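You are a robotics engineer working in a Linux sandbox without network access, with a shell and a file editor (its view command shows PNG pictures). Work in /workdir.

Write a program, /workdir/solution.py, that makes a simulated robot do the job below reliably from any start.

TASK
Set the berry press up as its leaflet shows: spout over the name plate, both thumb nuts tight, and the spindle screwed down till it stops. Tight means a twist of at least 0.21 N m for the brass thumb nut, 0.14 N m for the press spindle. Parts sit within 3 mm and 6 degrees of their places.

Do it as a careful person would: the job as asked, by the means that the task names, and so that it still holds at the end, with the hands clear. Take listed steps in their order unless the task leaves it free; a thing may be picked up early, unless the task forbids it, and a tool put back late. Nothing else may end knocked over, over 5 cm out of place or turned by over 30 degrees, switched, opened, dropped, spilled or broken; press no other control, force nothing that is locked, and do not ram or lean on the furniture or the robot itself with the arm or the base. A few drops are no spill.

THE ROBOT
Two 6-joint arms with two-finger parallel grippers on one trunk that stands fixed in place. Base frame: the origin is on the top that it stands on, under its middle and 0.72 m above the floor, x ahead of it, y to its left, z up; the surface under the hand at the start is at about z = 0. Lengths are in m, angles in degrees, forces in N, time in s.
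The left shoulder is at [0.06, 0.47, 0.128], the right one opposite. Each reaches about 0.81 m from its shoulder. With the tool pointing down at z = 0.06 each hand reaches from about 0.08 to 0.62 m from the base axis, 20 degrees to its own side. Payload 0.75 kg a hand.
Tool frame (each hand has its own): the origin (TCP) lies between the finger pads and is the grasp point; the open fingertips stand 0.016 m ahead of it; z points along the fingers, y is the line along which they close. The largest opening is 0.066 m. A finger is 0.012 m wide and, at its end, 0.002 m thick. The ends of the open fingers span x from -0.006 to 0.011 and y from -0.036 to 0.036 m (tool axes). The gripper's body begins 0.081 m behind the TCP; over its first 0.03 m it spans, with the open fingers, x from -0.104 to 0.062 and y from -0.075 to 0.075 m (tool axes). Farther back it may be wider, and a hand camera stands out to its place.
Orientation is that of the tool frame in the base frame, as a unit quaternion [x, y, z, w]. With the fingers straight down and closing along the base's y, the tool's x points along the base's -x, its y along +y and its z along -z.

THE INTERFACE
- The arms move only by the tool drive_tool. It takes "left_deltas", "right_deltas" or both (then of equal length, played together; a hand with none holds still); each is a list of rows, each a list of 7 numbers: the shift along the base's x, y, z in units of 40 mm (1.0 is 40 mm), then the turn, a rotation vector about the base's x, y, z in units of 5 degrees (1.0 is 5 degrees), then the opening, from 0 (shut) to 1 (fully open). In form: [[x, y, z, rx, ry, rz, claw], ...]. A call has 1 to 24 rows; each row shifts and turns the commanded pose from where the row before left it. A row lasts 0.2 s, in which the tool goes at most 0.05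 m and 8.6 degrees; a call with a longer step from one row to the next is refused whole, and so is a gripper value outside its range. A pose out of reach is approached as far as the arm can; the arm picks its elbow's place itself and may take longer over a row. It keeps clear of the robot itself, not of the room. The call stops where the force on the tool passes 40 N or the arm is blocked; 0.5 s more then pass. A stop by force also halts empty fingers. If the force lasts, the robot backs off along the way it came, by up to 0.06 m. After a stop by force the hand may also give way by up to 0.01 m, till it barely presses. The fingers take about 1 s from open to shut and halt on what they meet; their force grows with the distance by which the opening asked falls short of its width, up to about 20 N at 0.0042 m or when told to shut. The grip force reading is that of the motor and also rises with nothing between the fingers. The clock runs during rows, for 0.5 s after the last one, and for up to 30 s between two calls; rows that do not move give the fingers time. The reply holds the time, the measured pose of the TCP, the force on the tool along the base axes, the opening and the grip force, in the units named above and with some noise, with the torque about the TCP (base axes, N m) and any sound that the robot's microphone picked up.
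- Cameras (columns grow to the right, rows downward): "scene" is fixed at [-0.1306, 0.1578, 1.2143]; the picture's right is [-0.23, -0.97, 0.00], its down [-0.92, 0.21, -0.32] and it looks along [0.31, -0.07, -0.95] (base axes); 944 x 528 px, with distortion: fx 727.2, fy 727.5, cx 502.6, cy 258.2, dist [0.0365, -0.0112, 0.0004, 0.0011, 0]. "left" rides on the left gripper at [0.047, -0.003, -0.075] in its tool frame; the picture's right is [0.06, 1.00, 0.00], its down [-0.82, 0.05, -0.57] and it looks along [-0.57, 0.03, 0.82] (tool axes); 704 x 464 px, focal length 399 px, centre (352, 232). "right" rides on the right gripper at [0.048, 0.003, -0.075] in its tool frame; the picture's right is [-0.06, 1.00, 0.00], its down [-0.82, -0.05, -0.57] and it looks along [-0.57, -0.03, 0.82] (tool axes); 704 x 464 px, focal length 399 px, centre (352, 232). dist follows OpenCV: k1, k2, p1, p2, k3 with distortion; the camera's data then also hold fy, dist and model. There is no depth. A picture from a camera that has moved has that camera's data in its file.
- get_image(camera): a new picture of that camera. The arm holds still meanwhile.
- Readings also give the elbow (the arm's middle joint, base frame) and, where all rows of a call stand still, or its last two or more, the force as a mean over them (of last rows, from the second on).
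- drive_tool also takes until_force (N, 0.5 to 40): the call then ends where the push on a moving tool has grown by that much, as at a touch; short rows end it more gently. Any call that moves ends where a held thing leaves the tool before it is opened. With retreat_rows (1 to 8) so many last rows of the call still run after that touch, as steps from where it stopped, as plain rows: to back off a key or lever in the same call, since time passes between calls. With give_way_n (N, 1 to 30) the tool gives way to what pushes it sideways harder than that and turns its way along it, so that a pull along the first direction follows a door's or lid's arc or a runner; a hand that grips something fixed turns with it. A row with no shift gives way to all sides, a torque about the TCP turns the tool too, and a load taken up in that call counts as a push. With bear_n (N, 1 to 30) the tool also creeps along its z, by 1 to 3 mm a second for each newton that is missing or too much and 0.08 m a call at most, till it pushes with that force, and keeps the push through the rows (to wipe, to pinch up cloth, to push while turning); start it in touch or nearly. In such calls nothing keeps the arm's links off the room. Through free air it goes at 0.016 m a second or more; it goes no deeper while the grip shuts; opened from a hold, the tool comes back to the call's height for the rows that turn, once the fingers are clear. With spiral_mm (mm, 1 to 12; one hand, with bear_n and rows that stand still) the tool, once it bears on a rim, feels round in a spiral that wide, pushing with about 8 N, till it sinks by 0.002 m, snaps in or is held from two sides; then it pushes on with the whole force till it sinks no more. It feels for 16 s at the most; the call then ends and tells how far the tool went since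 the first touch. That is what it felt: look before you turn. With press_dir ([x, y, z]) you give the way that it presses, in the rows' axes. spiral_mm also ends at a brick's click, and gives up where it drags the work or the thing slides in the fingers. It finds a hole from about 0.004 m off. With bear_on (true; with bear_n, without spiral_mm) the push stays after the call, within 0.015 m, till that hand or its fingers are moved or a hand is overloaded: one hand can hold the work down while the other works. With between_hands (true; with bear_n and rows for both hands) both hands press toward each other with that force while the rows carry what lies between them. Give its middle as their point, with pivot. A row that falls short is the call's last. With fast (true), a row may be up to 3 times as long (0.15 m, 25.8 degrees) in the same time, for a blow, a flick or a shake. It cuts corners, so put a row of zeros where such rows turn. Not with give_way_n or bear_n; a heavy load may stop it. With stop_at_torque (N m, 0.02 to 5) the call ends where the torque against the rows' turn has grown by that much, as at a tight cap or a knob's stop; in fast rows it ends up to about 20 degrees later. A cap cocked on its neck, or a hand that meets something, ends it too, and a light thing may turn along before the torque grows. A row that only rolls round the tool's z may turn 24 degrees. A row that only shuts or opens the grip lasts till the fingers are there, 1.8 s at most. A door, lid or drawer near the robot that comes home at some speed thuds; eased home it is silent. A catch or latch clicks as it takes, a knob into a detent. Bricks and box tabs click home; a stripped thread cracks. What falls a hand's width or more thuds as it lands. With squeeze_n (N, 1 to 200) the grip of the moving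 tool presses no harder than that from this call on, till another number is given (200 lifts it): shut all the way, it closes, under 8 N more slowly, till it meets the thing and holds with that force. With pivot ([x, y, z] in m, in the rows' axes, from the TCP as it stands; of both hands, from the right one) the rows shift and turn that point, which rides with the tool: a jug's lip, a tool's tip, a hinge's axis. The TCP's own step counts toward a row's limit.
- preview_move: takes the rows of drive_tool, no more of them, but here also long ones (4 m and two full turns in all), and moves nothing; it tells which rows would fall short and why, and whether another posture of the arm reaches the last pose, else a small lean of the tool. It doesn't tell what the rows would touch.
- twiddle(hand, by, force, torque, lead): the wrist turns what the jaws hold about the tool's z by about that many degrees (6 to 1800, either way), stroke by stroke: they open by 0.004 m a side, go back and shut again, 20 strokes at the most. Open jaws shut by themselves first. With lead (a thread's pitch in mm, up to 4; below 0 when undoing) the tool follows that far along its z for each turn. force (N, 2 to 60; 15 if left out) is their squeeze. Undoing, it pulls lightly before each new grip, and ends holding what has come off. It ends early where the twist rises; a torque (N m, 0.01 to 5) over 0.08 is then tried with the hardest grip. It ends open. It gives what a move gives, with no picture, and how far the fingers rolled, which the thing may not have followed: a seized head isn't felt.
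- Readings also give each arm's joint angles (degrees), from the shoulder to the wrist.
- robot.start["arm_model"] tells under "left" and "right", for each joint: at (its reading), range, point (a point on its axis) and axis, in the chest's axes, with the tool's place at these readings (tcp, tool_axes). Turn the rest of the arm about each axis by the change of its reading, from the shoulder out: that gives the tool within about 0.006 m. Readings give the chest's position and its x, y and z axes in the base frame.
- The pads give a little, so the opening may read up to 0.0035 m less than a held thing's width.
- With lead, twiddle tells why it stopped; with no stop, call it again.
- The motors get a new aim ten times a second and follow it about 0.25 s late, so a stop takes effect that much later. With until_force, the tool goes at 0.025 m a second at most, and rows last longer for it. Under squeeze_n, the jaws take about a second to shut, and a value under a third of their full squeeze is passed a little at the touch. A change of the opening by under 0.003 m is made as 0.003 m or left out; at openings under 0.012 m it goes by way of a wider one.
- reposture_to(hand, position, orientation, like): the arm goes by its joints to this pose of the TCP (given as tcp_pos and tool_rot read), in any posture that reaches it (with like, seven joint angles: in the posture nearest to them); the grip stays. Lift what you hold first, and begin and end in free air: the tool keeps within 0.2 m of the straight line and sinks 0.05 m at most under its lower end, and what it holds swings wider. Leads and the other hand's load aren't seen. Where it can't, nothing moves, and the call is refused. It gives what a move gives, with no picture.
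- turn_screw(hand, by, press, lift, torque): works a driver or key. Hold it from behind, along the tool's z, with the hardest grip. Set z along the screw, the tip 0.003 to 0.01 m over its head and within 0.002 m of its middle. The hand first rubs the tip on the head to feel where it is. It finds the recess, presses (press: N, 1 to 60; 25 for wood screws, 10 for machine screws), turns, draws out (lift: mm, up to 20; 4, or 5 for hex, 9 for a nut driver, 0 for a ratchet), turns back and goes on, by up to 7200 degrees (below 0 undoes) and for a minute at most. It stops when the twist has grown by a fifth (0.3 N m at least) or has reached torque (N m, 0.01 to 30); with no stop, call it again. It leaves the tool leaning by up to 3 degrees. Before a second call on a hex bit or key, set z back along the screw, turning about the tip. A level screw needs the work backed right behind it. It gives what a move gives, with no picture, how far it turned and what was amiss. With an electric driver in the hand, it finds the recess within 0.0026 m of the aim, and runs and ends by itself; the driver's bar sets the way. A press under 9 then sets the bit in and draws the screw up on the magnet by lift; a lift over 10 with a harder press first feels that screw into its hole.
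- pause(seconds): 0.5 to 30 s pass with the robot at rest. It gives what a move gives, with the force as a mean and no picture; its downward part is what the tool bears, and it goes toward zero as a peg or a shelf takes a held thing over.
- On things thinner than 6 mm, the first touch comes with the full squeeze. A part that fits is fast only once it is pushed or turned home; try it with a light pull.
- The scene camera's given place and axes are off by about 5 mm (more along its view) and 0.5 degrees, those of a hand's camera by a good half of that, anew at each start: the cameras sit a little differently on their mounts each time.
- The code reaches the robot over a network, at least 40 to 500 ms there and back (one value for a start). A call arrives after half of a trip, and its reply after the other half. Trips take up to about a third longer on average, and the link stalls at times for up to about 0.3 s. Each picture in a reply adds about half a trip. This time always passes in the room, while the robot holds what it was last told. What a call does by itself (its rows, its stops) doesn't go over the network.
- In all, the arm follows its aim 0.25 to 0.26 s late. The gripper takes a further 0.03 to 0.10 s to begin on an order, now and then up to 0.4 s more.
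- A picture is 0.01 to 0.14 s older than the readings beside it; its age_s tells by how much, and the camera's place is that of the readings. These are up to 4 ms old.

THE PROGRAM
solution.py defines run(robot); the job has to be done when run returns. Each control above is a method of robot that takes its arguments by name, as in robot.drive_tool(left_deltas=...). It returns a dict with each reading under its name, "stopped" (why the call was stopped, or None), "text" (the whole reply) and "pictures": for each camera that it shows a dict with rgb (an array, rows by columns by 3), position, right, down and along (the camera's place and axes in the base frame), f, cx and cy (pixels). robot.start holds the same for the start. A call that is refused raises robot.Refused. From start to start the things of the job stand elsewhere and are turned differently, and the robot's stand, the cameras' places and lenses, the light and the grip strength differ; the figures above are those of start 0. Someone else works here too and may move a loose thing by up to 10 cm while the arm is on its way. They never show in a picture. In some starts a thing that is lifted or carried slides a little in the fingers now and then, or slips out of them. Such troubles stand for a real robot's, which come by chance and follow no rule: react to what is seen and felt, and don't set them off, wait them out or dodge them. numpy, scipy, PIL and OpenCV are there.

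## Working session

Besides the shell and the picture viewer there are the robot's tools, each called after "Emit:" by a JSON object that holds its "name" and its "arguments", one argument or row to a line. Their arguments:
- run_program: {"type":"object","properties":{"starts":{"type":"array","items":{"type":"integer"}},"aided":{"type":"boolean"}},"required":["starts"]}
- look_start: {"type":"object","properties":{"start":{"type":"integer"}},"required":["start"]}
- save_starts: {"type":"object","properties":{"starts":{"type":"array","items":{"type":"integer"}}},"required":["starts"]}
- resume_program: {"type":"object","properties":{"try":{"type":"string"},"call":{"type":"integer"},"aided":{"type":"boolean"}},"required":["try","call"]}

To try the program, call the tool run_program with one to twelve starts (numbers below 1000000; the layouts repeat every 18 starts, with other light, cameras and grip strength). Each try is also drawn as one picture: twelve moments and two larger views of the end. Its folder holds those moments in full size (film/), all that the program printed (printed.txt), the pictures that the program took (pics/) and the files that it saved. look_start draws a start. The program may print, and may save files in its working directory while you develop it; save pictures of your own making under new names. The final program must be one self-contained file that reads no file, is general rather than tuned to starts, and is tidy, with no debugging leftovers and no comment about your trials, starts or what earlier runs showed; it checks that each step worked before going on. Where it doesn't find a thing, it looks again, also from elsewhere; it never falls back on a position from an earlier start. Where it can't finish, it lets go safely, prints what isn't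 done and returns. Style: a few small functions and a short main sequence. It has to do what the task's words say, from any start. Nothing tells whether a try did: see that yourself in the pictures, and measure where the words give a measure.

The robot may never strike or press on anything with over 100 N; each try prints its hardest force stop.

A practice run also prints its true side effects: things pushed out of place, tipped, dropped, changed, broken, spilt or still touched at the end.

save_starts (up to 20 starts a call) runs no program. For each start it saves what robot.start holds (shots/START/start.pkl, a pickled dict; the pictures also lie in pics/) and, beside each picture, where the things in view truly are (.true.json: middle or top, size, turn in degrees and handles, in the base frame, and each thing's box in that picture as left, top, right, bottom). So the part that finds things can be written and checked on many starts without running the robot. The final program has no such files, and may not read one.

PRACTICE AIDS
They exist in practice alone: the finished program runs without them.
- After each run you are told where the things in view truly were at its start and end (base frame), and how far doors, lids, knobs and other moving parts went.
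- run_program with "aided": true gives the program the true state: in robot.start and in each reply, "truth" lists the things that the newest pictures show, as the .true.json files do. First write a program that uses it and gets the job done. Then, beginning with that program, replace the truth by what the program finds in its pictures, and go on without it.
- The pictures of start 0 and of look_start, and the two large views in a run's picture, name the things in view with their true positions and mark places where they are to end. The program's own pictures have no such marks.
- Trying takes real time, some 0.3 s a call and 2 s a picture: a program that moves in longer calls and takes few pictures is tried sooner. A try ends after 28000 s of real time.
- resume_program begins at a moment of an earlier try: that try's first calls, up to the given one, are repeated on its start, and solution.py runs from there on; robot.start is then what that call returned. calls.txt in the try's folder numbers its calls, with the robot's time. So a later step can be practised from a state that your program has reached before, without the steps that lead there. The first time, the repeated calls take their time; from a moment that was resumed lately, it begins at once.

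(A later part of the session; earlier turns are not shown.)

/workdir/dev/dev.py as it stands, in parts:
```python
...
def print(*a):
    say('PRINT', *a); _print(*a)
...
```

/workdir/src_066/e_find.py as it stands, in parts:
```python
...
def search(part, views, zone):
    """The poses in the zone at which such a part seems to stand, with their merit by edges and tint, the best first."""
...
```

```bash
cd /workdir && cat src/g_task.py
```

```text
# ---------------------------------------------------------------- looking about

UPRIGHT = (0.006, 0.006, 0.002, 0.5 * DEG, 0.5 * DEG, 5 * DEG)  # how far a standing part may be from where it was seen
IN_HAND = (0.004, 0.0015, 0.004, 2.5 * DEG, 6 * DEG, 2.5 * DEG)  # the same for a held part, about the pads
ON_THREAD = (0.002, 0.002, 0.0001, 0.02 * DEG, 0.02 * DEG, 5 * DEG)
FINE = (0.002, 0.002, 0.002, 2 * DEG, 2 * DEG, 3 * DEG)
STROKE = 270 * DEG
SURVEYS = [(0.15, (-5, 30, 65, 100)), (0.25, (-15, 15, 45, 75)), (0.12, (-20, 12, 48, 82, 110))]  # the hand's reach and its swings in degrees


class Bench:
    """The arms, the press base, the parts set on it and the parts still loose."""

    def __init__(self, robot):
        self.robot = robot
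        self.left, self.right = self.arms = Arm(robot, "left"), Arm(robot, "right")
        self.left.other, self.right.other = self.right, self.left
        self.loose = {self.left: [PAN, DRUM, PLATE, BLOCK], self.right: [COLUMN, COLUMN, YOKE, NUT, NUT, SPINDLE]}
        self.untightened = [NUT, NUT, SPINDLE]
        self.base, self.placed = None, []

    def screens(self):
        """The posts that stand on the base."""
        return np.vstack([posts_at(self.base, ROD_POSTS)] + [posts_at(pose, part.posts) for part, pose in self.placed])

    def posts(self):
        return np.vstack([MAST, posts_at(self.base, BASE_POSTS), self.screens()])

    def seat(self, z, y=0.0, over=None):
        """A pose square to the base: on its y axis, or halfway from its middle to that of a part already set."""
        x, y = (0, y) if over is None else carry(inv(self.base), over[:3, 3])[:2] / 2
        return self.base @ frame((x, y, z))


def perch(arm, swing_deg=65, reach=0.15):
    swing = arm.inward * swing_deg * DEG
    return tool((*arm.shoulder[:2] + reach * np.array([np.cos(swing), np.sin(swing)]), 0.33), swing, -5 * DEG)


def travel(arm, goal, floor=TRAVEL):
    """Up to the floor, across and down."""
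    if arm.pose[2, 3] < floor - 0.02:
        arm.move(raised(arm.pose, floor - arm.pose[2, 3]))
    if goal[2, 3] < floor - 0.005:
        arm.move(raised(goal, floor - goal[2, 3]))
    arm.move(goal)


def look_from(arm, pose):
    travel(arm, pose)
    return arm.look()


def base_views(arm, base):
    views = [look_from(arm, perch(arm))]
    for yaw, lean, distance in ((45, 20, 0.36), (30, 0, 0.3), (67, 0, 0.26), (150, 0, 0.28), (120, 0, 0.3), (90, 20, 0.36), (75, 35, 0.38)):
        pose = arm.facing(base[:3, 3] + (0, -0.03 * arm.inward, 0.06), arm.inward * yaw * DEG, lean * DEG, distance)
        views.append(look_from(arm, raised(pose, max(0.225 - pose[2, 3], 0))))
    travel(arm, perch(arm))
    return views


def find_base(bench):
    """Finds the base roughly, with the scene camera or else a hand's, then calibrates both arms on it."""
    for arm in bench.arms:
        arm.restate()
        travel(arm, perch(arm, 0))
    for eye in (None, *bench.arms):
        view = look_from(eye, perch(eye)) if eye else View(bench.robot.get_image(camera="scene")["pictures"]["scene"])
        base, score = rough_base(bench.arms, view, np.arange(-40, 41, 2) * DEG)
        if score > 0.3:
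            bench.base = calibrate(bench.arms, [(arm, view) for arm in bench.arms for view in base_views(arm, base)], base)
            if bench.base is not None:
                return
    raise Trouble("the press base was not found")


def survey(bench, arm, wanted, reach, swings):
    """The loose parts on this arm's side, each with its pose, and the other obstacles there."""
    swings = sorted(swings, reverse=arm.inward * arm.q[0] > 45 * DEG)
    views = [look_from(arm, perch(arm, swing, reach)) for swing in swings]
    for view, (part, pose) in itertools.product(views, bench.placed):
        view.hide_thing(part.edges, pose)
    distances = norm(GRID[:, :, None] - [arm.shoulder[:2], bench.base[:2, 3], MAST[:2]], axis=-1)
    table = (distances > (0.11, 0.085, 0.09)).all(-1) & (distances[..., 0] < 0.66) & (abs(GRID[..., 1]) < 0.62) & (GRID[..., 0] > -0.06)
    posts, found, zones = [leaflet_posts(views)], [], {}
    if arm is bench.right:
        holder, _ = patches(likeness(views, 0.026, HOLDER_BLUE), oblong(0.035, 0.11), np.arange(0, 180, 4) * DEG, 1, table)[0]
        posts.append(posts_at(holder, HOLDER_POSTS))
        zones[COLUMN] = zones[SPINDLE] = (abs((GRID - holder[:2, 3]) @ holder[:2, :2]) < (0.015, 0.1)).all(-1)
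    for part in {part.name: part for part in (*bench.loose[arm], wanted)}.values():
        seen = search(part, views, zones.get(part, table))[:max(bench.loose[arm].count(part), 1)]
        found += [(part, pose) for pose, merit in seen if merit > part.clear]
    return found, np.vstack(posts)


def close_look(arm, part, pose, posts, aside_deg=0):
    target = carry(pose, (0, 0, 0.8 * part.face_z))
    eye = arm.facing(target, arm.azimuth(target) + aside_deg * DEG, 0, 0.2)
    while eye[2, 3] < TRAVEL and risk(arm, eye, OPENING, posts) > 0.05:
        eye = raised(eye, 0.02)
    return look_from(arm, eye)


def find_loose(bench, arm, part, attempt):
    """The pose of such a part on the table, seen from close by, and the obstacles round it."""
    found, posts = survey(bench, arm, part, *SURVEYS[attempt % len(SURVEYS)])
    wanted = [pose for kind, pose in found if kind is part]
    if not wanted:
        raise Trouble(f"the {part.name} was not found")
    posts = np.vstack([posts, bench.posts()] + [posts_at(pose, kind.posts) for kind, pose in found if pose is not wanted[0]])
    pose, clear = standing(part, [close_look(arm, part, wanted[0], posts)], wanted[0], 0.006)
    if clear < part.clear:
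        raise Trouble(f"the {part.name} is no longer where it was seen")
    return pose, posts


def watch(arm, target):
    """Two pictures of a point on the press, taken by this arm from well clear of the other hand."""
    other = arm.other
    for distance in np.arange(0.28, 0.4, 0.02):
        stations = [arm.facing(target, arm.inward * yaw * DEG, 25 * DEG, distance) for yaw in (40, 105)]
        stations = [raised(station, max(TRAVEL - station[2, 3], 0)) for station in stations]
        if min(hands_apart(pose, other) for pose in arm.path(*stations, np.linspace(0, 1, 5))) > 0.045:
            break
    fingers = [carry(other.pose, hull) for hull in finger_hulls(other.width)]
    return [look_from(arm, station).hide(fingers) for station in sorted(stations, key=lambda station: norm(station - arm.pose))]


def gauge(bench, arm, part, guesses, spread, about=None):
    """The pose of a part at the press and its evidence, as both hands' cameras see it against the base."""
    views = watch(arm.other, guesses[0][:3, 3]) + [arm.look()]
    for view in views:
        view.posts = bench.screens()
    pose, _ = locate(part.edges, views, guesses, spread, about)
    if part.period != ROUND:
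        pose, _ = locate(part.edges, views, around(pose, 0, 1, np.arange(-3, 4) * min(part.period / 7, 6 * DEG)), FINE)
    pose = refine(part.edges, views, pose, pose, np.array(FINE), 0.003, bench.base)
    return pose, evidence(part.edges, views, pose)


def measure(bench, arm, part):
    """Finds anew how the part sits in the hand, allowing for a slide and a pivot between the fingers."""
    pads = arm.pose @ frame(PAD)
    slides = itertools.product((0, -0.005, 0.005), (0, -0.004, 0.004, 0.008), sorted(range(-24, 25, 4), key=abs))
    guesses = [pads @ frame((x, 0, z), (0, pivot * DEG, 0)) @ frame(-PAD) @ arm.held for x, z, pivot in slides]
    pose, _ = gauge(bench, arm, part, guesses, IN_HAND, pads)
    arm.held = inv(arm.pose) @ pose


def inspect(bench, arm, part, pose):
    """The pose of a part that was let go about here, or None if it is not there."""
    guesses = [frame(shift) @ pose for shift in itertools.product((0, -0.003, 0.003), repeat=3)]
    pose, clear = gauge(bench, arm, part, guesses, FINE)
    return pose if clear > part.clear else None


# ---------------------------------------------------------------- handling

def reach_round(arm, part, pose, grip, spread):
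    """Puts the open fingers round a standing part, after a last look at it; gives its pose."""
    travel(arm, raised(pose @ grip, 0.04), max(arm.pose[2, 3], (pose @ grip)[2, 3] + 0.05))
    pose, clear = locate(part.edges, [arm.look()], around(pose, 0.003, 0.003), spread)
    if clear < part.clear:
        raise Trouble(f"the {part.name} is not under the hand")
    arm.grip(part.width + 0.018)
    arm.move(raised(pose @ grip, 0.024), 0.002)
    arm.move(pose @ grip, 0.0012)
    return pose


def holds(arm, part):
    return arm.claw == 0 and max(part.width - 0.005, 0.001) < arm.width < part.width + 0.004


def shut(arm, part):
    arm.grip(0)
    if not holds(arm, part):
        raise Trouble(f"the {part.name} is not between the fingers")


def pick(arm, part, pose, seat, posts):
    """Grips a part; gives its seat, turned to suit the grip."""
    _, grip, pose, seat = plan(arm, part, pose, seat, posts)
    pose = reach_round(arm, part, pose, grip, UPRIGHT)
    held = inv(arm.pose) @ pose
    shut(arm, part)
    arm.held = frame((0, inv(grip)[1, 3] - held[1, 3], 0)) @ held
    return seat


def offset(arm, seat):
    """From a seat to the held part's foot."""
    return (arm.pose @ arm.held - seat)[:3, 3]


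def hover(arm, seat, height, **options):
    arm.move(raised(seat, height) @ inv(arm.held), **options)


def lift(arm, height):
    """Straight up, in short steps at first."""
    start = arm.pose
    for rise in (0.008, 0.018, 0.03):
        arm.move(raised(start, min(rise, height)), tries=1)
    arm.move(raised(start, height), 0.004)


def bring(arm, part, seat):
    """Lifts the held part over the press's height and carries it above a seat."""
    floor = max(CARRY - seat[2, 3], part.entry + 0.025)
    lift(arm, floor - offset(arm, seat)[2])
    hover(arm, seat, floor)


def lower(arm, part, seat):
    """Down in steps, short ones where it may touch; tells whether the part got to the seat."""
    stalls = 0
    while (height := offset(arm, seat)[2]) > 0.002 and stalls < 4:
        stride = np.clip(0.5 * min(abs(height - part.entry), height + 0.004), 0.004, 0.014)
        bias = arm.bias
        hover(arm, seat, max(height - stride, 0) - 0.001 * stalls, tries=1)
        if height < part.entry:
            arm.bias = bias  # from here on the arm is held off its aim by the guide, which it must not fight
        stalls = stalls + 1 if offset(arm, seat)[2] > height - 0.0007 else 0
    arm.relax()
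    return height < 0.0035


def seated(part, pose, seat, within):
    off = inv(seat) @ pose
    turned = part.keyed and abs(wrap(heading(off), part.period)) > 4 * DEG
    return norm(off[:2, 3]) < within and abs(off[2, 3]) < max(within, 0.003) and tilt(off) < 5 * DEG and not turned


def steer_home(bench, arm, part, seat):
    """Aims the held part at its seat and lowers it; tells whether it is then seen there."""
    bring(arm, part, seat)
    measure(bench, arm, part)
    if not part.keyed:
        seat = frame(seat[:3, 3], (0, 0, heading(arm.pose @ arm.held)))
    hover(arm, seat, part.entry + 0.03, within=0.003)
    hover(arm, seat, part.entry + 0.02, tries=1)
    measure(bench, arm, part)
    for nudges_left in (2, 1, 0) if part.roomy else (0,):
        if not lower(arm, part, seat):
            return False
        measure(bench, arm, part)
        if not nudges_left or norm(offset(arm, seat)[:2]) < 0.0016:
            return seated(part, arm.pose @ arm.held, seat, 0.004)
        hover(arm, seat, 0.004, within=0.0008)


def set_down(bench, arm, part, seat):
    """Carries the held part to its seat and lowers it home; one that will not go is put back."""
    origin = arm.pose @ arm.held
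    for _ in range(6):
        with contextlib.suppress(Trouble):
            if steer_home(bench, arm, part, seat):
                return
        if not holds(arm, part):
            raise Trouble(f"the {part.name} slipped out of the fingers")
    bring(arm, part, origin)
    lower(arm, part, origin)
    raise Trouble(f"the {part.name} does not go home")


def let_go(arm, part):
    arm.grip(max(part.width + 0.018, arm.width))
    arm.held = None
    if arm.pose[2, 3] < 0.26:
        lift(arm, 0.05)
    arm.grip(OPENING)


def restand(arm, part, pose, goal, posts, height=0.04):
    """Picks a part up, carries it at this height and stands it on the table again."""
    goal = pick(arm, part, pose, goal, posts)
    lift(arm, height)
    hover(arm, goal, height)
    hover(arm, goal, 0.025)
    lower(arm, part, goal)
    if not holds(arm, part):
        raise Trouble(f"the {part.name} slipped out of the fingers")
    let_go(arm, part)


def stand_on_rim(arm, lie, pose, posts):
    """Moves a fallen nut to a free spot and stands it on its rim, to be taken from its top; gives its pose."""
    spot = free_spot(arm, posts)
    restand(arm, lie, raised(pose, -pose[2, 3]), spot, posts, CARRY)
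    if lie is UPTURNED_NUT:
        restand(arm, NUT_TO_TIP, spot, spot @ frame((0.005, 0, 0.011), (0, -86 * DEG, 0)), posts)
    return spot @ ON_RIM


def stand_block_up(arm, pose, posts):
    """Moves the block to a free spot and tips it over till its steel face is up."""
    views = [close_look(arm, CUBE, pose, posts, aside) for aside in (-40, 40)]
    tip = frame((0.021, 0, 0.021), (0, -90 * DEG, 0))
    lies = itertools.product([pose @ spin(yaw * DEG) for yaw in (0, 90, 180, 270)], (0, 1, 2))
    pose, tips = max(lies, key=lambda lie: evidence(block_end_edges, views, lie[0] @ np.linalg.matrix_power(tip, -lie[1]), 0.002))
    spot = free_spot(arm, posts)
    restand(arm, CUBE_TO_MOVE, pose, spot, posts, CARRY)
    for _ in range(tips):
        restand(arm, CUBE_TO_TIP, spot, spot @ tip, posts)


def fetch(bench, arm, part, seat, attempt):
    """Finds a loose part and grips it; gives its seat. Every other retry seeks it as it would lie after a fall."""
    lie = {BLOCK: CUBE, NUT: ROLLED_NUT}.get(part, part) if attempt and attempt % 2 == 0 else part
    pose, posts = find_loose(bench, arm, lie, attempt)
    if lie is NUT and evidence(boss_edges, [arm.look()], pose, 0.001) > 0.55:
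        lie = UPTURNED_NUT
    if lie is CUBE:
        stand_block_up(arm, pose, posts)
        pose, posts = find_loose(bench, arm, part, attempt)
    elif lie is not part:
        part, pose, posts = NUT_ON_RIM, stand_on_rim(arm, lie, pose, posts), np.vstack([posts, TABLE])
    return pick(arm, part, pose, seat, posts)


def fit(bench, arm, part, seat):
    """Brings a loose part to its seat and checks it there; gives its pose."""
    pose = None
    for attempt in range(10):
        try:
            arm.restate()
            seat = fetch(bench, arm, part, seat, attempt) if pose is None else pick(arm, part, pose, seat, bench.posts())
            set_down(bench, arm, part, seat)
        except Trouble as trouble:
            print(f"Trying again: {trouble}.")
        pose = pose if arm.held is None else arm.pose @ arm.held
        let_go(arm, part)
        pose = inspect(bench, arm, part, seat) if pose is not None and norm((pose - seat)[:2, 3]) < 0.03 else None
        travel(arm.other, perch(arm.other))
        if pose is not None and seated(part, pose, seat, 0.0018 if part.roomy and attempt < 3 else 0.0026):
            bench.loose[arm].remove(part)
            bench.placed.append((part, pose))
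            travel(arm, perch(arm))
            return pose
    raise Trouble(f"the {part.name} could not be set")


def centre_stack(bench, arm):
    """Checks that drum and block still stand in the middle; if they were nudged, draws them back by the block."""
    stack = {part: pose for part, pose in bench.placed if part.roomy}
    for within in (0.0022, 0.0022, 0.0025, 0.0025, 0.003, 0.003):
        stack = {part: gauge(bench, arm.other, part, around(pose, 0.006, 0.003), UPRIGHT)[0] for part, pose in stack.items()}
        drum, block = (carry(inv(bench.base), stack[part][:3, 3]) for part in (DRUM, BLOCK))
        if norm(drum[:2]) < within and seated(BLOCK, stack[BLOCK], bench.seat(block[2]), within):
            return travel(arm, perch(arm))
        with contextlib.suppress(Trouble):
            seat = pick(arm, BLOCK, stack[BLOCK], bench.base @ frame((*-0.35 * drum[:2], block[2])), bench.posts())
            hover(arm, seat, 0.004, within=0.0008)
            lower(arm, BLOCK, seat)
        let_go(arm, BLOCK)
    raise Trouble("the drum and the block do not stay in the middle")


def regrip(arm, part, goal):
    """Brings the hand to rest at the goal with no load on its joints, and shuts it."""
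    for _ in range(4):
        if norm(arm.miss(goal)) < 0.0024:
            break
        arm.move(goal, 0.0015)
        arm.relax()
    shut(arm, part)


def tighten(arm):
    """Turns on in small steps till the part stands firm or the fingers have slid; gives the greatest twist."""
    greatest = 0.0
    for _ in range(32):
        arm.drive([arm.row(turn=arm.command[:3, 2] * 1.2 * DEG)] + [arm.row()] * 3)
        greatest = max(greatest, arm.reply[arm.side + "_moment"][2])
        if greatest > 0.32:
            break
    return greatest


def turn_home(arm, thread, pose, last_z):
    """Runs a part down its thread stroke by stroke; tells whether it then stood firm in two grips running."""
    part, grip = thread.part, thread.grip
    turn = arm.azimuth(pose[:3, 3]) + STROKE / 2 - heading(pose @ grip)
    arm.restate()
    pose = reach_round(arm, part, pose @ spin(turn - wrap(turn, part.period)), grip, ON_THREAD)
    arm.relax()
    start, z, snug, firm = arm.q[5], pose[2, 3], False, 0
    for _ in range(24):
        regrip(arm, part, frame((*pose[:2, 3], max(z, last_z)), (0, 0, heading(arm.pose @ inv(grip)))) @ grip)
        before = arm.q[5]
        if snug:
            snug = tighten(arm) >= thread.tight
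            firm = firm + 1 if snug else 0
        else:
            snug = arm.roll(STROKE, thread.pitch * STROKE / (2 * np.pi), 12 * DEG, stop_at_torque=0.12)
        z -= thread.pitch * (arm.q[5] - before) / (2 * np.pi)
        if firm == 2 or z < last_z - 0.003 - thread.pitch:
            break
        arm.grip(part.width + 0.014)
        arm.roll(start - arm.q[5] - wrap(start - arm.q[5], part.period))
    return firm == 2


def fasten(bench, arm, thread, seat, last_z):
    """Sets a part on its thread, screws it down with this arm, and checks that it is down and tight."""
    part = thread.part
    pose = fit(bench, bench.right, part, seat)
    guesses = [frame((*seat[:2, 3], z), (0, 0, yaw)) for z in np.arange(last_z, seat[2, 3] + 0.002, 0.002) for yaw in part.yaws]
    for _ in range(4):
        try:
            tight = turn_home(arm, thread, frame((*seat[:2, 3], pose[2, 3]), (0, 0, heading(pose))), last_z)
        except Trouble as trouble:
            print(f"Trying again: {trouble}.")
            tight = False
        let_go(arm, part)
        pose, clear = gauge(bench, arm, part, guesses, FINE)
        travel(arm.other, perch(arm.other))
        if clear < part.clear:
            raise Trouble(f"the {part.name} has come off its thread")
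        if tight and pose[2, 3] < last_z + 0.003:
            bench.untightened.remove(part)
            return travel(arm, perch(arm))
    raise Trouble(f"the {part.name} does not get tight")


# ---------------------------------------------------------------- the job

def assemble(bench):
    left, right = bench.arms
    fit(bench, left, PAN, bench.seat(0.022))
    drum = fit(bench, left, DRUM, bench.seat(0.0263))
    plate = fit(bench, left, PLATE, bench.seat(0.0785, over=drum))
    block = fit(bench, left, BLOCK, bench.seat(0.0895, over=plate))
    for y in (ROD_Y, -ROD_Y):
        fit(bench, right, COLUMN, bench.seat(0.022, y))
    centre_stack(bench, left)
    yoke = fit(bench, right, YOKE, bench.seat(0.1363))
    for arm, y in ((left, ROD_Y), (right, -ROD_Y)):
        fasten(bench, arm, ROD_THREAD, bench.seat(0.16, y), yoke[2, 3] + YOKE.face_z)
    nearer = min(bench.arms, key=lambda arm: norm(bench.base[:3, 3] - arm.shoulder))
    fasten(bench, nearer, YOKE_THREAD, bench.seat(0.1527), block[2, 3] + BLOCK.face_z)


def run(robot):
    bench = Bench(robot)
    try:
        find_base(bench)
        assemble(bench)
    except (Trouble, robot.Refused) as trouble:
        print(f"Stopped: {trouble}.")
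        print("Not set:", ", ".join(part.name for parts in bench.loose.values() for part in parts) or "nothing")
        print("Not tight:", ", ".join(part.name for part in bench.untightened))
    for arm in bench.arms:
        with contextlib.suppress(Trouble, robot.Refused):
            travel(arm, perch(arm))
```

```bash
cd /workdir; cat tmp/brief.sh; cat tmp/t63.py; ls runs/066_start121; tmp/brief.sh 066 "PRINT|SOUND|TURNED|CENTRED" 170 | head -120
```

```text
#!/bin/bash
for d in /workdir/runs/$1_start*; do echo "== $(basename $d)"; sed -E 's/  regrip \[[^]]*\] [0-9.]+//g; s/ +/ /g' $d/dev.txt | grep -E "${2:-PRINT|SOUND|tighten|STOP}" | grep -v "torque grew" | sed -E 's/0\.([0-9]+),/\1/g; s/the commanded pose.*//' | cut -c1-${3:-190}; done
exec(open('/workdir/tmp/lib.py').read())
for run in sys.argv[1:]:
  S=pickle.load(open(max(glob.glob(f'/workdir/runs/{run}/state*.pkl'),key=lambda g:int(g.split('state')[1][:-4])),'rb'))
  P=dict(S['placed']); B=S['base']; print(run)
  for e in log(run):
    if e['tag']=='gauge' and e['part'] in ('block','column','yoke','nut','spindle'):
        V=views_of(e)[:2]; out=[]
        for k in ('drum','block'):
            p,c=locate(PARTS[k].edges,V,around(P[k],.004,.002),(.003,.003,.0005,.002,.002,.03)); out+= [k,mm(inv(B)@p)[:2],round(c,2)]
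        print(e['n'],e['part'],round(e['pose'][2,3]*1e3),*out)
calls.pkl
calls.txt
dev.txt
film
film.png
log000.pkl
log001.pkl
log002.pkl
log003.pkl
log004.pkl
log005.pkl
log006.pkl
log007.pkl
log008.pkl
log009.pkl
log010.pkl
log011.pkl
log012.pkl
log013.pkl
log014.pkl
log015.pkl
log016.pkl
log017.pkl
log018.pkl
log019.pkl
log020.pkl
pics
printed.txt
solution.py
state101.pkl
state175.pkl
state241.pkl
state306.pkl
state379.pkl
state39.pkl
state454.pkl
state532.pkl
state595.pkl
state669.pkl
state733.pkl
state809.pkl
state869.pkl
state951.pkl
== 066_start119
[453 727s] CENTRED [] [] []
[675 1120s] TURNED -2192
[839 1432s] TURNED 2179
[979 1688s] TURNED 1438
== 066_start120
[478 664s] CENTRED [] [] []
[664 967s] TURNED -2158
[798 1209s] TURNED 2156
[937 1444s] TURNED -1439
== 066_start121
[465 726s] CENTRED [] [] []
[655 1065s] TURNED -2140
[795 1330s] TURNED 2155
[937 1584s] TURNED -1438
== 066_start122
[458 769s] CENTRED [] [] []
[632 1109s] TURNED -2152
[773 1389s] TURNED 2142
[953 1709s] TURNED -1438
== 066_start123
[461 850s] CENTRED [] [] []
[652 1236s] TURNED -2149
[790 1535s] TURNED 2159
[928 1822s] TURNED 1454
== 066_start124
[467 719s] CENTRED [] [] []
[651 1047s] TURNED -2144
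[802 1322s] TURNED 2161
[938 1566s] TURNED 1437
== 066_start125
[495 801s] CENTRED [] [] []
[699 1173s] TURNED -2185
[839 1454s] TURNED 2155
[990 1725s] TURNED 1439
== 066_start126
[455 667s] CENTRED [] [] []
[668 1013s] TURNED -2175
[822 1285s] TURNED 2176
[966 1528s] TURNED 1437
== 066_start127
[523 735s] CENTRED [] [] []
[763 1124s] TURNED -2213
[956 1442s] TURNED 2227
[1108 1687s] TURNED -1452
== 066_start128
[455 691s] CENTRED [] [] []
[660 1045s] TURNED -2177
[803 1300s] TURNED 2144
[979 1582s] TURNED 1453
== 066_start129
[527 800s] CENTRED [] [] []
[740 1162s] TURNED -2175
[895 1442s] TURNED 2168
[1084 1751s] TURNED -1455
== 066_start130
[453 732s] CENTRED [] [] []
[645 1074s] TURNED -2157
[778 1334s] TURNED 2145
[912 1584s] TURNED 1454
```

```bash
cd /workdir && cat src/a_geom.py src/b_arm.py
```

```text
"""Sets up the berry press: pan, drum, plate, block, columns, yoke, thumb nuts, spindle.

The arms' readings are off by degrees, so both arms are first calibrated on pictures of the press
base. Each part is then found, picked, measured in the hand by both hand cameras, and lowered home.
Poses are 4 x 4 matrices; lengths are in m and angles in rad unless a name says otherwise.
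"""
import contextlib
import copy
import itertools
from dataclasses import dataclass, replace
from typing import Callable

import cv2
import numpy as np
from numpy.linalg import inv, norm
from scipy.ndimage import gaussian_filter1d
from scipy.spatial.transform import Rotation

DEG = np.pi / 180


class Trouble(Exception):
    """A step that did not work."""


# ---------------------------------------------------------------- geometry

def frame(shift=(0, 0, 0), turn=(0, 0, 0)):
    pose = np.eye(4)
    pose[:3, :3] = cv2.Rodrigues(np.array(turn, float))[0]
    pose[:3, 3] = shift
    return pose


def spin(yaw):
    return frame(turn=(0, 0, yaw))


def twist(pose):
    return np.r_[pose[:3, 3], Rotation.from_matrix(pose[:3, :3]).as_rotvec()]


def carry(pose, points):
    return np.asarray(points) @ pose[:3, :3].T + pose[:3, 3]


def raised(pose, height):
    return frame((0, 0, height)) @ pose


def heading(pose):
    """Turn about the vertical, read off the y axis, which a leaning tool keeps level."""
    return np.arctan2(-pose[0, 1], pose[1, 1])


def tilt(pose):
    return np.arccos(np.clip(pose[2, 2], -1, 1))


def wrap(angle, period=2 * np.pi):
    return (angle + period / 2) % period - period / 2


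def tool(position, yaw, lean=0.0):
    """A tool pose with the fingers down, their tips swung ahead by lean."""
    return frame(position, (0, 0, yaw)) @ frame(turn=(0, np.pi - lean, 0))


def corners(*spans):
    return np.array(list(itertools.product(*spans)), float)


def circle(radius, count=24, first=0.0):
    angles = first + np.linspace(0, 2 * np.pi, count, endpoint=False)
    return np.c_[radius * np.cos(angles), radius * np.sin(angles)]


def oblong(half_x, half_y):
    return np.array([(1, -1), (1, 1), (-1, 1), (-1, -1)]) * (half_x, half_y)


def solve(residuals, start, spread, noise, rounds=4):
    """Robust least squares; spread is how far each unknown is expected to lie from zero."""
    x = np.array(start, float)
    for _ in range(rounds):
        r = residuals(x) / noise
        slope = np.array([(residuals(x + step) / noise - r) / 1e-3 for step in np.diag(spread) * 1e-3])
        weighted = slope / (1 + r ** 2)
        x -= spread * np.linalg.solve(weighted @ slope.T + np.eye(len(x)), weighted @ r + x / spread)
    return x


# ---------------------------------------------------------------- arms

OPENING = 0.066
TIP = 0.016
JOINT_LOW = np.array([-170, -88, 12, -170, 10, -168]) * DEG
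JOINT_HIGH = np.array([170, 78, 160, 170, 123, 168]) * DEG


def finger_hulls(width):
    """Convex pieces of both fingers at this opening, in the tool frame."""
    hulls = []
    for side in (-1, 1):
        y = side * (width / 2 + np.array([0, 0.003, 0.02, 0.045]))
        hulls.append(np.r_[corners((-0.007, 0.008), y[:2], [TIP + 0.001]), corners((-0.025, 0.025), y[[0, 2]], [-0.048])])
        hulls.append(corners((-0.028, 0.028), y[[0, 3]], (-0.045, -0.075)))
    return hulls


class Arm:
    """One arm, driven in true coordinates: its readings corrected for its stand and its joint offsets."""

    def __init__(self, robot, side):
        self.robot, self.side = robot, side
        self.inward = -1 if side == "left" else 1  # the way it turns toward the middle
        model = robot.start["arm_model"][side]
        shoulder, elbow, wrist = np.array(model["point"])[[1, 3, 5]]
        self.shoulder = shoulder + robot.start["chest position"]
        self.links = norm([elbow - shoulder, wrist - elbow, model["tcp"] - wrist], axis=1)
        self.stand, self.offsets, self.mount = np.eye(4), np.zeros(6), np.eye(4)
        self.bias = np.zeros(6)  # what the joints were last found to sag beyond the rule
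        self.claw, self.other = 1.0, None
        self.held = None  # the pose in the tool frame of the part that was gripped
        self.note(robot.start)
        self.command = self.reading
        self.lens = inv(self.reading) @ camera_pose(robot.start["pictures"][side])

    def forward(self, q):
        upper, fore, hand = self.links
        return (frame(self.shoulder, (0, 0, q[0])) @ frame(turn=(0, q[1], 0)) @ frame((0, 0, upper), (0, q[2], 0))
                @ frame((0, 0, fore), (0, 0, q[3])) @ frame(turn=(0, q[4], 0)) @ frame((0, 0, hand), (0, 0, q[5])))

    def joints(self, pose):
        upper, fore, hand = self.links
        wrist = pose[:3, 3] - hand * pose[:3, 2] - self.shoulder
        bend = np.arccos(np.clip((wrist @ wrist - upper ** 2 - fore ** 2) / (2 * upper * fore), -1, 1))
        swing = np.arctan2(wrist[1], wrist[0])
        rise = np.arctan2(norm(wrist[:2]), wrist[2]) - np.arctan2(fore * np.sin(bend), upper + fore * np.cos(bend))
        rest = (spin(swing) @ frame(turn=(0, rise + bend, 0)))[:3, :3].T @ pose[:3, :3]
        return np.array([swing, rise, bend, np.arctan2(rest[1, 2], rest[0, 2]),
                         np.arccos(np.clip(rest[2, 2], -1, 1)), np.arctan2(rest[2, 1], -rest[2, 0])])

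    def true(self, q):
        """The tool's true pose at these joint readings."""
        return self.stand @ self.forward(q + self.offsets)

    def aim(self, pose):
        """The joint readings at which the tool truly has this pose."""
        return self.joints(inv(self.stand) @ pose) - self.offsets

    def azimuth(self, point):
        return np.arctan2(point[1] - self.shoulder[1], point[0] - self.shoulder[0])

    def reachable(self, pose):
        """The pose, its fingertips swung away from the shoulder by as little as brings it within reach."""
        swing = self.azimuth(pose[:3, 3])
        for lean in np.arange(0, 45, 0.5) * DEG:
            leaned = frame(pose[:3, 3], (lean * np.sin(swing), -lean * np.cos(swing), 0)) @ frame(-pose[:3, 3]) @ pose
            q = self.aim(leaned)
            if q[2] > JOINT_LOW[2] + 4 * DEG and q[4] < JOINT_HIGH[4]:
                return leaned
        raise Trouble(f"the {self.side} arm does not reach that far")

    @property
    def pose(self):
        return self.true(self.q)

    def note(self, reply):
        self.reply = reply
        self.reading = frame(reply[self.side + "_tcp_pos"], Rotation.from_quat(reply[self.side + "_tool_rot"]).as_rotvec())
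        self.q = self.joints(self.reading)
        self.width = reply[self.side + "_width"]

    def path(self, start, goal, shares):
        """Poses on the straight line, turning the way round that the wrist allows."""
        yaws = [self.azimuth(p[:3, 3]) + wrap(heading(p) - self.azimuth(p[:3, 3])) for p in (start, goal)]
        first, last = spin(-yaws[0]) @ start, spin(-yaws[1]) @ goal
        swing = twist(last @ inv(first))[3:]
        poses = [spin(yaws[0] + s * (yaws[1] - yaws[0])) @ frame(turn=s * swing) @ first for s in shares]
        for s, pose in zip(shares, poses):
            pose[:3, 3] = start[:3, 3] + s * (goal[:3, 3] - start[:3, 3])
        return poses

    def row(self, shift=(0, 0, 0), turn=(0, 0, 0)):
        return [float(v) for v in (*np.divide(shift, 0.04), *np.divide(turn, 5 * DEG), self.claw)]

    def drive(self, rows, **options):
        """Plays the rows and keeps track of the commanded pose; tells why it was stopped, if it was."""
        for first in range(0, len(rows), 24):
            self.note(self.robot.drive_tool(**{self.side + "_deltas": rows[first:first + 24]}, **options))
            if self.reply["stopped"]:
                for arm in (self, self.other):  # after a stop, both arms are told to rest where they are
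                    arm.note(self.reply)
                    arm.bias = np.zeros(6)
                    arm.command = arm.sagless(arm.q)
                return self.reply["stopped"]
            for row in np.array(rows[first:first + 24]):
                place = self.command[:3, 3]
                self.command = frame(place + 0.04 * row[:3], 5 * DEG * row[3:6]) @ frame(-place) @ self.command
            if "out of reach" in self.reply["text"] and abs(self.play).max() > 10 * DEG:
                self.restate()
                raise Trouble(f"the {self.side} arm fell short of its way")
        return None

    def restate(self):
        """Gives the command anew as a whole pose, so that it is known exactly. For free air only."""
        self.bias = np.zeros(6)
        pose = self.sagless(self.q)
        with contextlib.suppress(self.robot.Refused):
            self.note(self.robot.reposture_to(hand=self.side, position=pose[:3, 3].tolist(), like=self.reply[self.side + "_joint angles"],
                                              orientation=Rotation.from_matrix(pose[:3, :3]).as_quat().tolist()))
            self.command = pose

    def sag(self, q):
        return self.bias + (0, 2.6 * DEG * norm(self.forward(q)[:2, 3] - self.shoulder[:2]), 0, 0, 0, 0)

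    def sagless(self, q):
        """The command under which the joints rest at q in the middle of their dead bands."""
        return self.forward(np.clip(q - self.sag(q), JOINT_LOW - 2 * DEG, JOINT_HIGH + 2 * DEG))

    @property
    def play(self):
        """How far each joint's command lies from the middle of its dead band."""
        return self.joints(self.command) + self.sag(self.q) - self.q

    def follow(self, route):
        """Moves the command through these joint angles."""
        rows = []
        for a, b in itertools.pairwise([self.command, *map(self.sagless, route)]):
            shift, turn = b[:3, 3] - a[:3, 3], twist(b @ inv(a))[3:]
            pieces = int(max(norm(shift) / 0.045, norm(turn) / (8 * DEG))) + 1
            rows += [self.row(shift / pieces, turn / pieces)] * pieces
        return self.drive(rows + [self.row()] * (len(rows) > 3))

    def step(self, goal):
        """One go at a pose; the command leads each moving joint by its dead band."""
        start, q = self.pose, self.q
        turn = sum(norm(twist(b @ inv(a))[3:]) for a, b in itertools.pairwise(self.path(start, goal, (0, 0.5, 1))))
        count = int(max(norm(goal[:3, 3] - start[:3, 3]) / 0.028, turn / (4.5 * DEG))) + 1
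        even = np.linspace(0, 1, count + 1)
        route = np.array([self.aim(p) for p in self.path(start, goal, even - 0.04 * np.sin(2 * np.pi * even))])
        band = np.array([0.14, 0.55 + norm(goal[:2, 3] - self.shoulder[:2]), 0.35, 0.15, 0.17, 0.12]) * DEG
        leads = [self.play]
        for change in np.diff(route, axis=0):
            way = np.sign(change) * (abs(change) * count > 0.05 * DEG)
            leads.append(np.where(way, way * np.clip(way * leads[-1], band, band + 0.6 * DEG), leads[-1]))
        stopped = self.follow([q + 0.2 * leads[0] + 0.8 * leads[1], *(route[1:] + leads[1:])])
        slid = ((self.q - q) * way > np.clip(0.5 * abs(route[-1] - q), 0.12 * DEG, 0.3 * DEG)) | (abs(self.q - q) > 2 * DEG)
        if not stopped:
            self.bias = self.bias + slid * (np.sign(leads[-1]) * band - self.play)
        return stopped

    def roll(self, angle, sink=0.0, pace=23 * DEG, **options):
        """Turns the wrist alone, clockwise as seen from behind, while the command sinks by so much."""
        count = int(abs(angle) / pace) + 1
        return self.drive([self.row((0, 0, -sink / count), self.command[:3, 2] * angle / count)] * count + [self.row()], **options)

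    def relax(self):
        self.follow([self.q])

    def miss(self, goal):
        return goal[:3, 3] - self.pose[:3, 3]

    def move(self, goal, within=0.012, tries=4):
        goal = self.reachable(goal)
        for _ in range(tries):
            if self.step(goal):
                raise Trouble(f"the {self.side} arm was stopped: {self.reply['stopped']}")
            if norm(self.miss(goal) * (1, 1, 0.6)) < within and norm(twist(goal @ inv(self.pose))[3:]) < within * 8:
                break

    def grip(self, width, **options):
        self.claw = min(width / OPENING, 1.0)
        self.drive([self.row()] * 3, **options)

    def camera(self, picture):
        """The true pose of the camera that took this picture."""
        return self.true(self.joints(camera_pose(picture) @ inv(self.lens))) @ self.lens @ self.mount

    def look(self):
        picture = self.robot.get_image(camera=self.side)["pictures"][self.side]
        view = View(picture, self.camera(picture))
        view.hide(carry(view.pose @ inv(self.lens @ self.mount), hull) for hull in finger_hulls(self.width))
        return view

    def facing(self, target, yaw, lean, distance):
        """The tool pose that puts the target between the fingers in the picture, so far from the camera."""
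        eye = tool((0, 0, 0), yaw, lean) @ self.lens
        return tool(target - eye[:3, 3] - distance * carry(eye, (0, -0.05, 1)) + distance * eye[:3, 3], yaw, lean)
```

```bash
cd /workdir && ls runs/066_start121/film | head -30; cat runs/066_start121/printed.txt | head; for s in 121 124; do grep -E "CENTRED|PLACED" runs/066_start$s/dev.txt | cut -c1-200; done; for s in 119 120 122 123 125 126 127 128 129 130; do grep -E "CENTRED" runs/066_start$s/dev.txt | cut -c1-200; done
```

```text
00_0s.png
01_47s.png
02_101s.png
03_168s.png
04_259s.png
05_398s.png
06_549s.png
07_715s.png
08_881s.png
09_1093s.png
10_1350s.png
11_1612s.png
[101 179s] PLACED pan [ 1.4  0.8 22.5  0.3 -0.6 -0.1] []
[175 292s] PLACED drum [   0.4    0.8   26.     0.    -0.4 -158.4] []
[241 391s] PLACED plate [  1.8   1.2  78.4   1.4  -0.5 -44.6] []
[306 488s] PLACED block [ 1.5  1.6 89.3  1.2 -0.1  0.3] []
[379 597s] PLACED column [-0.7 88.2 22.3 -0.1  0.3 45. ] []
[454 708s] PLACED column [  0.4 -87.3  22.2  -0.   -0.2  45. ] []
[465 726s] CENTRED [] [] []
[532 827s] PLACED yoke [ -0.5  -0.1 136.1  -0.3  -0.1   0.1] []
[595 924s] PLACED nut [ -0.1  88.3 159.8  -0.4   0.1  62.2] []
[733 1189s] PLACED nut [  0.1 -87.8 160.    0.1  -0.1  62. ] []
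[869 1446s] PLACED spindle [ -0.7  -0.3 152.9   0.3   0.2  45. ] []
[100 177s] PLACED pan [-1.4 -0.7 22.4  0.3 -0.5  0.3] []
[178 294s] PLACED drum [   0.4    0.7   26.1   -0.2   -0.2 -162.2] []
[244 392s] PLACED plate [ 0.7  1.7 78.8  1.  -0.6 -0.1] []
[308 488s] PLACED block [ 0.3  2.2 88.5  0.9  0.3  0.5] []
[382 594s] PLACED column [ 1.  87.5 21.4 -0.5  0.1 45. ] []
[456 701s] PLACED column [  0.8 -87.5  22.1  -0.5  -0.2 105. ] []
[467 719s] CENTRED [] [] []
[529 814s] PLACED yoke [  0.2  -0.1 135.7  -0.2   0.1   0. ] []
[589 906s] PLACED nut [ -0.5  88.3 159.1   0.4   1.   93.3] []
[726 1164s] PLACED nut [ -0.5 -88.  160.2   0.1   1.1  61.9] []
[876 1435s] PLACED spindle [  0.    1.  152.5   1.2  -0.2  48.4] []
[453 727s] CENTRED [] [] []
[478 664s] CENTRED [] [] []
[458 769s] CENTRED [] [] []
[461 850s] CENTRED [] [] []
[495 801s] CENTRED [] [] []
[455 667s] CENTRED [] [] []
[523 735s] CENTRED [] [] []
[455 691s] CENTRED [] [] []
[527 800s] CENTRED [] [] []
[453 732s] CENTRED [] [] []
```

```bash
cd /workdir && timeout 550 python3 tmp/t63.py 066_start121 066_start124
```

```text
066_start121
270 block 202 drum [0.8 1. ] 0.81 block [1.7 5.3] 0.4
277 block 134 drum [0.7 1. ] 0.7 block [-2.3  0.4] 0.49
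292 block 89 drum [0.5 1.1] 0.74 block [0.8 1.5] 0.85
303 block 89 drum [0.6 0.8] 0.7 block [1.6 1.8] 0.82
335 column 195 drum [0.6 1.4] 0.77 block [1.7 2.5] 0.83
342 column 190 drum [0.6 1.4] 0.75 block [1.9 2.4] 0.79
365 column 22 drum [0.1 1.1] 0.81 block [1.8 1.8] 0.72
376 column 22 drum [0.4 1.1] 0.79 block [0.8 2.3] 0.81
409 column 198 drum [0.6 0.9] 0.83 block [1.2 1.8] 0.92
416 column 190 drum [0.9 1.1] 0.83 block [1.4 2.1] 0.92
440 column 23 drum [0.6 0.7] 0.79 block [1.5 1.4] 0.82
451 column 22 drum [0.6 1.3] 0.81 block [1.5 1.9] 0.84
464 block 89 drum [0.7 1.2] 0.71 block [1.6 2. ] 0.78
494 yoke 199 drum [0.7 1.6] 0.73 block [1.8 2.3] 0.71
501 yoke 187 drum [0.8 1.6] 0.72 block [2.  2.5] 0.73
519 yoke 140 drum [0.7 1.4] 0.66 block [1.8 2.2] 0.55
530 yoke 136 drum [0.6 1. ] 0.65 block [2.  1.7] 0.5
564 nut 191 drum [0.7 0.6] 0.65 block [1.5 1.5] 0.51
571 nut 186 drum [0.8 0.8] 0.62 block [1.8 1.9] 0.52
582 nut 159 drum [0.5 1.1] 0.71 block [0.9 2.6] 0.54
593 nut 160 drum [0.7 1.1] 0.71 block [1.3 5.3] 0.54
666 nut 152 drum [0.5 0.9] 0.65 block [1.3 1.6] 0.51
702 nut 196 drum [0.7 0.2] 0.74 block [1.6 1.1] 0.55
709 nut 189 drum [0.9 0.1] 0.73 block [1.6 0.5] 0.53
720 nut 162 drum [0.7 0.8] 0.8 block [1.8 1.6] 0.55
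731 nut 160 drum [0.7 0.8] 0.79 block [1.7 1.6] 0.57
806 nut 153 drum [0.6 1. ] 0.79 block [1.2 1.8] 0.58
838 spindle 197 drum [0.7 1.5] 0.63 block [2.  2.4] 0.54
845 spindle 182 drum [0.6 1.8] 0.63 block [1.7 2.7] 0.54
856 spindle 153 drum [0.8 1.9] 0.66 block [1.7 2.5] 0.51
867 spindle 153 drum [0.7 0.9] 0.66 block [1.7 1.7] 0.53
948 spindle 129 drum [0.5 0.9] 0.6 block [1.4 1.8] 0.5
066_start124
273 block 195 drum [0.8 0.5] 0.8 block [3.3 6.2] 0.39
280 block 138 drum [0.5 0.6] 0.72 block [1.5 4.7] 0.52
294 block 90 drum [0.5 0.5] 0.73 block [-0.   2.9] 0.86
305 block 89 drum [0.4 0.6] 0.67 block [0.2 2.3] 0.81
337 column 193 drum [0.2 0.4] 0.74 block [0. 2.] 0.77
344 column 189 drum [0.2 0.5] 0.74 block [0.1 2.3] 0.75
368 column 23 drum [0.  0.9] 0.79 block [-0.1  1.6] 0.73
379 column 21 drum [0.4 0.7] 0.75 block [0.4 2.3] 0.76
411 column 196 drum [0.6 0.4] 0.83 block [-0.2  2. ] 0.9
418 column 189 drum [0.6 0.4] 0.82 block [-0.2  2.1] 0.91
442 column 22 drum [0.6 0.5] 0.76 block [-0.   1.9] 0.82
453 column 22 drum [0.3 0.6] 0.76 block [-0.2  2. ] 0.83
466 block 89 drum [0.5 0.7] 0.69 block [0.1 2.2] 0.7
496 yoke 194 drum [0.4 0.8] 0.72 block [0.3 2.3] 0.64
503 yoke 189 drum [0.4 1. ] 0.71 block [0.3 2.4] 0.63
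516 yoke 137 drum [0.6 1. ] 0.64 block [1.1 2. ] 0.47
527 yoke 136 drum [0.6 1.3] 0.64 block [0.6 2.2] 0.47
559 nut 193 drum [0.5 0.8] 0.67 block [0.3 2.1] 0.43
566 nut 180 drum [0.4 0.7] 0.68 block [-0.3  2.9] 0.45
576 nut 159 drum [0.5 0.9] 0.69 block [0.4 2.5] 0.52
587 nut 159 drum [0.4 0.9] 0.71 block [-0.   2.6] 0.52
662 nut 152 drum [0.3 0.5] 0.59 block [-0.1  2.2] 0.52
695 nut 193 drum [0.5 0.1] 0.73 block [-0.2  1.5] 0.48
702 nut 189 drum [0.6 0.1] 0.73 block [-0.2  1.6] 0.47
713 nut 161 drum [0.7 0.4] 0.74 block [1.9 1.7] 0.49
724 nut 160 drum [0.4 0.3] 0.75 block [-0.1  1.7] 0.47
813 nut 153 drum [0.1 0.5] 0.72 block [-0.4  1.9] 0.48
845 spindle 194 drum [0.7 1.1] 0.66 block [0.3 2.7] 0.49
852 spindle 178 drum [0.6 1.2] 0.65 block [0.2 2.6] 0.49
863 spindle 154 drum [0.9 1.1] 0.62 block [0.1 2.7] 0.47
874 spindle 152 drum [0.5 0.6] 0.65 block [0.  2.1] 0.47
949 spindle 129 drum [0.5 0.3] 0.65 block [-0.2  1.9] 0.53
```

```bash
cd /workdir && cat > tmp/t70.py <<'E'
import re,glob,numpy as np
R={}
for d in sorted(glob.glob('runs/0[456][0-9]_start*/dev.txt')):
    if d.split('/')[1][:3] not in ('040','055','062','064','066'): continue
    P={}
    for l in open(d):
        m=re.search(r'PLACED (\w+) \[([^\]]*)\]',l)
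        if m and m.group(1) in ('pan','drum','plate','block'): P[m.group(1)]=np.array(m.group(2).split(),float)
    if len(P)==4: R[d.split('/')[1]]=P
print(len(R))
for k in ('pan','drum','plate','block'):
    a=np.array([P[k][:2] for P in R.values()]); r=np.hypot(*a.T)
    print(k,'mean',a.mean(0).round(2),'sd',a.std(0).round(2),'r pct',np.percentile(r,[50,75,90,95,100]).round(2))
for k,j in (('drum','pan'),('plate','drum'),('block','plate')):
    a=np.array([P[k][:2]-P[j][:2] for P in R.values()]); r=np.hypot(*a.T)
    print(k,'-',j,'mean',a.mean(0).round(2),'sd',a.std(0).round(2),'r pct',np.percentile(r,[50,75,90,95,100]).round(2))
for k in ('pan','block'):
    a=np.array([P[k][5] for P in R.values()]); a=(a+45)%90-45; print(k,'yaw',np.percentile(abs(a),[50,90,100]).round(1))
E
python3 tmp/t70.py; cat src/d_parts.py | sed -n 120,199p
```

```text
57
pan mean [-0.21  0.38] sd [0.98 0.86] r pct [1.25 1.68 1.84 1.9  2.15]
drum mean [ 0.03 -0.13] sd [0.73 0.66] r pct [0.92 1.12 1.41 1.63 1.8 ]
plate mean [ 0.17 -0.14] sd [0.92 0.88] r pct [1.   1.62 1.9  2.21 2.6 ]
block mean [-0.08  0.26] sd [0.88 0.89] r pct [1.2  1.51 1.9  2.11 2.32]
drum - pan mean [ 0.24 -0.51] sd [1.3 1.1] r pct [1.7  2.19 2.54 2.83 3.16]
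plate - drum mean [ 0.14 -0.01] sd [0.66 0.82] r pct [0.95 1.28 1.54 1.72 2.12]
block - plate mean [-0.26  0.4 ] sd [0.89 0.72] r pct [1.04 1.5  1.85 1.92 2.2 ]
pan yaw [0.3 0.7 1.3]
block yaw [0.3 0.5 0.7]
PAD = np.array([0.003, 0, 0.005])  # the middle of the fingers' hold, in the tool frame


def pinch(point, lean_deg, yaw=0.0, roll=0.0):
    return frame(point, (0, 0, yaw)) @ frame(turn=(roll, 0, 0)) @ tool((0, 0, 0), 0, lean_deg * DEG) @ frame(-PAD)


def wall_grips(radius, z, slope, angles_deg):
    return [spin(angle * DEG) @ pinch((radius, 0, z), lean, side * np.pi / 2, side * slope)
            for lean in (15, 25, 5, 35) for angle in angles_deg for side in (-1, 1)]


@dataclass(eq=False)
class Part:
    name: str
    edges: Callable
    tint: tuple
    face: np.ndarray  # the outline of the patch that has this tint
    face_z: float
    period: float  # it looks the same when turned by this
    posts: list  # upright cylinders that cover it: x, y, radius, top
    grips: list  # tool poses in its frame, the preferred ones first
    width: float  # between the fingers
    entry: float  # how far above its seat it meets what guides it
    keyed: bool = False  # whether its turn matters
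    roomy: bool = False  # whether its seat leaves it play
    rest: float = 0.0  # the height of its foot as it is laid out
    clear: float = 0.5  # the evidence from which on it counts as seen

    @property
    def yaws(self):
        """The turns among which its own is sought."""
        return [0] if self.period == ROUND else np.arange(0, self.period, min(self.period / 5, 5 * DEG))


ROUND = 15 * DEG
PAN = Part("pan", pan_edges, PAPER, circle(0.063), 0.02, 360 * DEG, [(0, 0, 0.067, 0.027), (-0.085, 0, 0.015, 0.02)],
           wall_grips(0.0642, 0.022, 12 * DEG, [a + b for a in range(-120, 121, 60) for b in (-11, 0, 11)]), 0.004, 0.008, keyed=True, clear=0.65)
DRUM = Part("drum", drum_edges, ((0.7, 9), ALL, (-9, -1.3)), circle(0.04), 0.055, 22.5 * DEG,
            [(x, y, 0.007, 0.075) for x, y in circle(0.048)], wall_grips(0.048, 0.066, 0, [0]), 0.007, 0.026, roomy=True)
PLATE = Part("plate", plate_edges, ((0.13, 0.7), (-0.5, 0.2), (-1.3, 0.3)), circle(0.042), 0.01, ROUND,
             [(0, 0, 0.044, 0.01), (0, 0, 0.011, 0.036)], [pinch((0, 0, 0.027), lean) for lean in (15, 25, 5, 35)], 0.022, 0.027)
BLOCK = Part("block", block_edges, ((-0.45, -0.03), (0.2, 0.9), ALL), circle(0.012), 0.04, 90 * DEG, [(0, 0, 0.028, 0.04)],
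             [pinch((0, 0, 0.028), lean) for lean in (15, 25, 5, 35)], 0.042, 0.027, keyed=True, roomy=True, clear=0.58)
COLUMN = Part("column", column_edges, ((0.05, 0.9), ALL, ALL), circle(0.009), 0.112, ROUND, [(0, 0, 0.01, 0.112)],
              [pinch((0, 0, 0.095), lean) for lean in (25, 35, 45)], 0.02, 0.1465, rest=0.026, clear=0.68)
YOKE = Part("yoke", yoke_edges, ((0.55, 9), ALL, ALL), oblong(0.015, 0.104), 0.016, 180 * DEG,
            [(0, y, 0.02, 0.02) for y in np.linspace(-0.09, 0.09, 7)],
            [pinch((0, 0, 0.0165), lean, np.pi / 2) for lean in (10, 20, 30)], 0.03, 0.0345, keyed=True, clear=0.6)
NUT = Part("nut", nut_edges, ((-0.1, 0.7), (-9, -0.3), ALL), circle(0.013), 0.013, 30 * DEG, [(0, 0, 0.015, 0.015)],
           [pinch((-0.005 * np.sin(lean * DEG), 0, 0.017), lean) for lean in (0, 10, 20, 30)], 0.029, 0.008, clear=0.64)
SPINDLE = Part("spindle", spindle_edges, ((-0.45, 0.1), (0.1, 0.9), (-9, -0.5)), circle(0.023), 0.082, 45 * DEG,
               [(0, 0, 0.026, 0.086)], [pinch((0, 0, 0.076), lean, 22.5 * DEG) for lean in (0, 8, 16, 24)], 0.047, 0.008, rest=0.003, clear=0.57)

# Parts that have fallen and lie the wrong way up.
UPTURNED_NUT = replace(NUT, edges=upturned_nut_edges, grips=[raised(grip, -0.0025) for grip in NUT.grips])
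NUT_TO_TIP = replace(UPTURNED_NUT, period=360 * DEG, grips=[pinch((0.003, 0, 0.0145), -43)])
ROLLED_NUT = replace(NUT, edges=rolled_nut_edges, face=oblong(0.006, 0.014), face_z=0.016, period=360 * DEG,
                     grips=[pinch((0, 0, 0.02), lean, yaw) for lean in (0, 15, 30) for yaw in (0, np.pi)], clear=0.7)
NUT_ON_RIM = replace(NUT, grips=[pinch((-0.003, 0, 0.016), 47)], clear=0.55)
CUBE = replace(BLOCK, edges=cube_edges, face=oblong(0.0205, 0.0205), face_z=0.0415)
CUBE_TO_MOVE = replace(CUBE, period=360 * DEG, grips=[spin(yaw * DEG) @ grip for grip in BLOCK.grips for yaw in (0, 90, 180, 270)])
CUBE_TO_TIP = replace(CUBE_TO_MOVE, grips=[pinch((0.005, 0, 0.027), -45)])


@dataclass
class Thread:
    part: Part
    grip: np.ndarray  # upright, with the wrist's axis near the part's
    pitch: float
    tight: float  # the twist to be read at the wrist, in N m: what counts as tight and a margin


ROD_THREAD = Thread(NUT, pinch((-0.001, 0, 0.017), 0), 0.00125, 0.21 + 0.03)
YOKE_THREAD = Thread(SPINDLE, pinch((-0.002, 0, 0.075), 0, 22.5 * DEG), 0.006, 0.14 + 0.08)
BASE_POSTS = [(0, 0, 0.072, 0.028)] + [(x, y, 0.004, 0.022) for x, y in prism(BASE_OUTLINE, 0, 0, (0, 0), 0.008)[:, :2]]
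ROD_POSTS = [(0, ROD_Y, 0.005, ROD_TOP), (0, -ROD_Y, 0.005, ROD_TOP)]
HOLDER_POSTS = [(0, y, 0.04, 0.026) for y in np.linspace(-0.08, 0.08, 5)] + [(0, y, 0.005, 0.046) for y in (-0.075, -0.015, 0.015, 0.075)]
```

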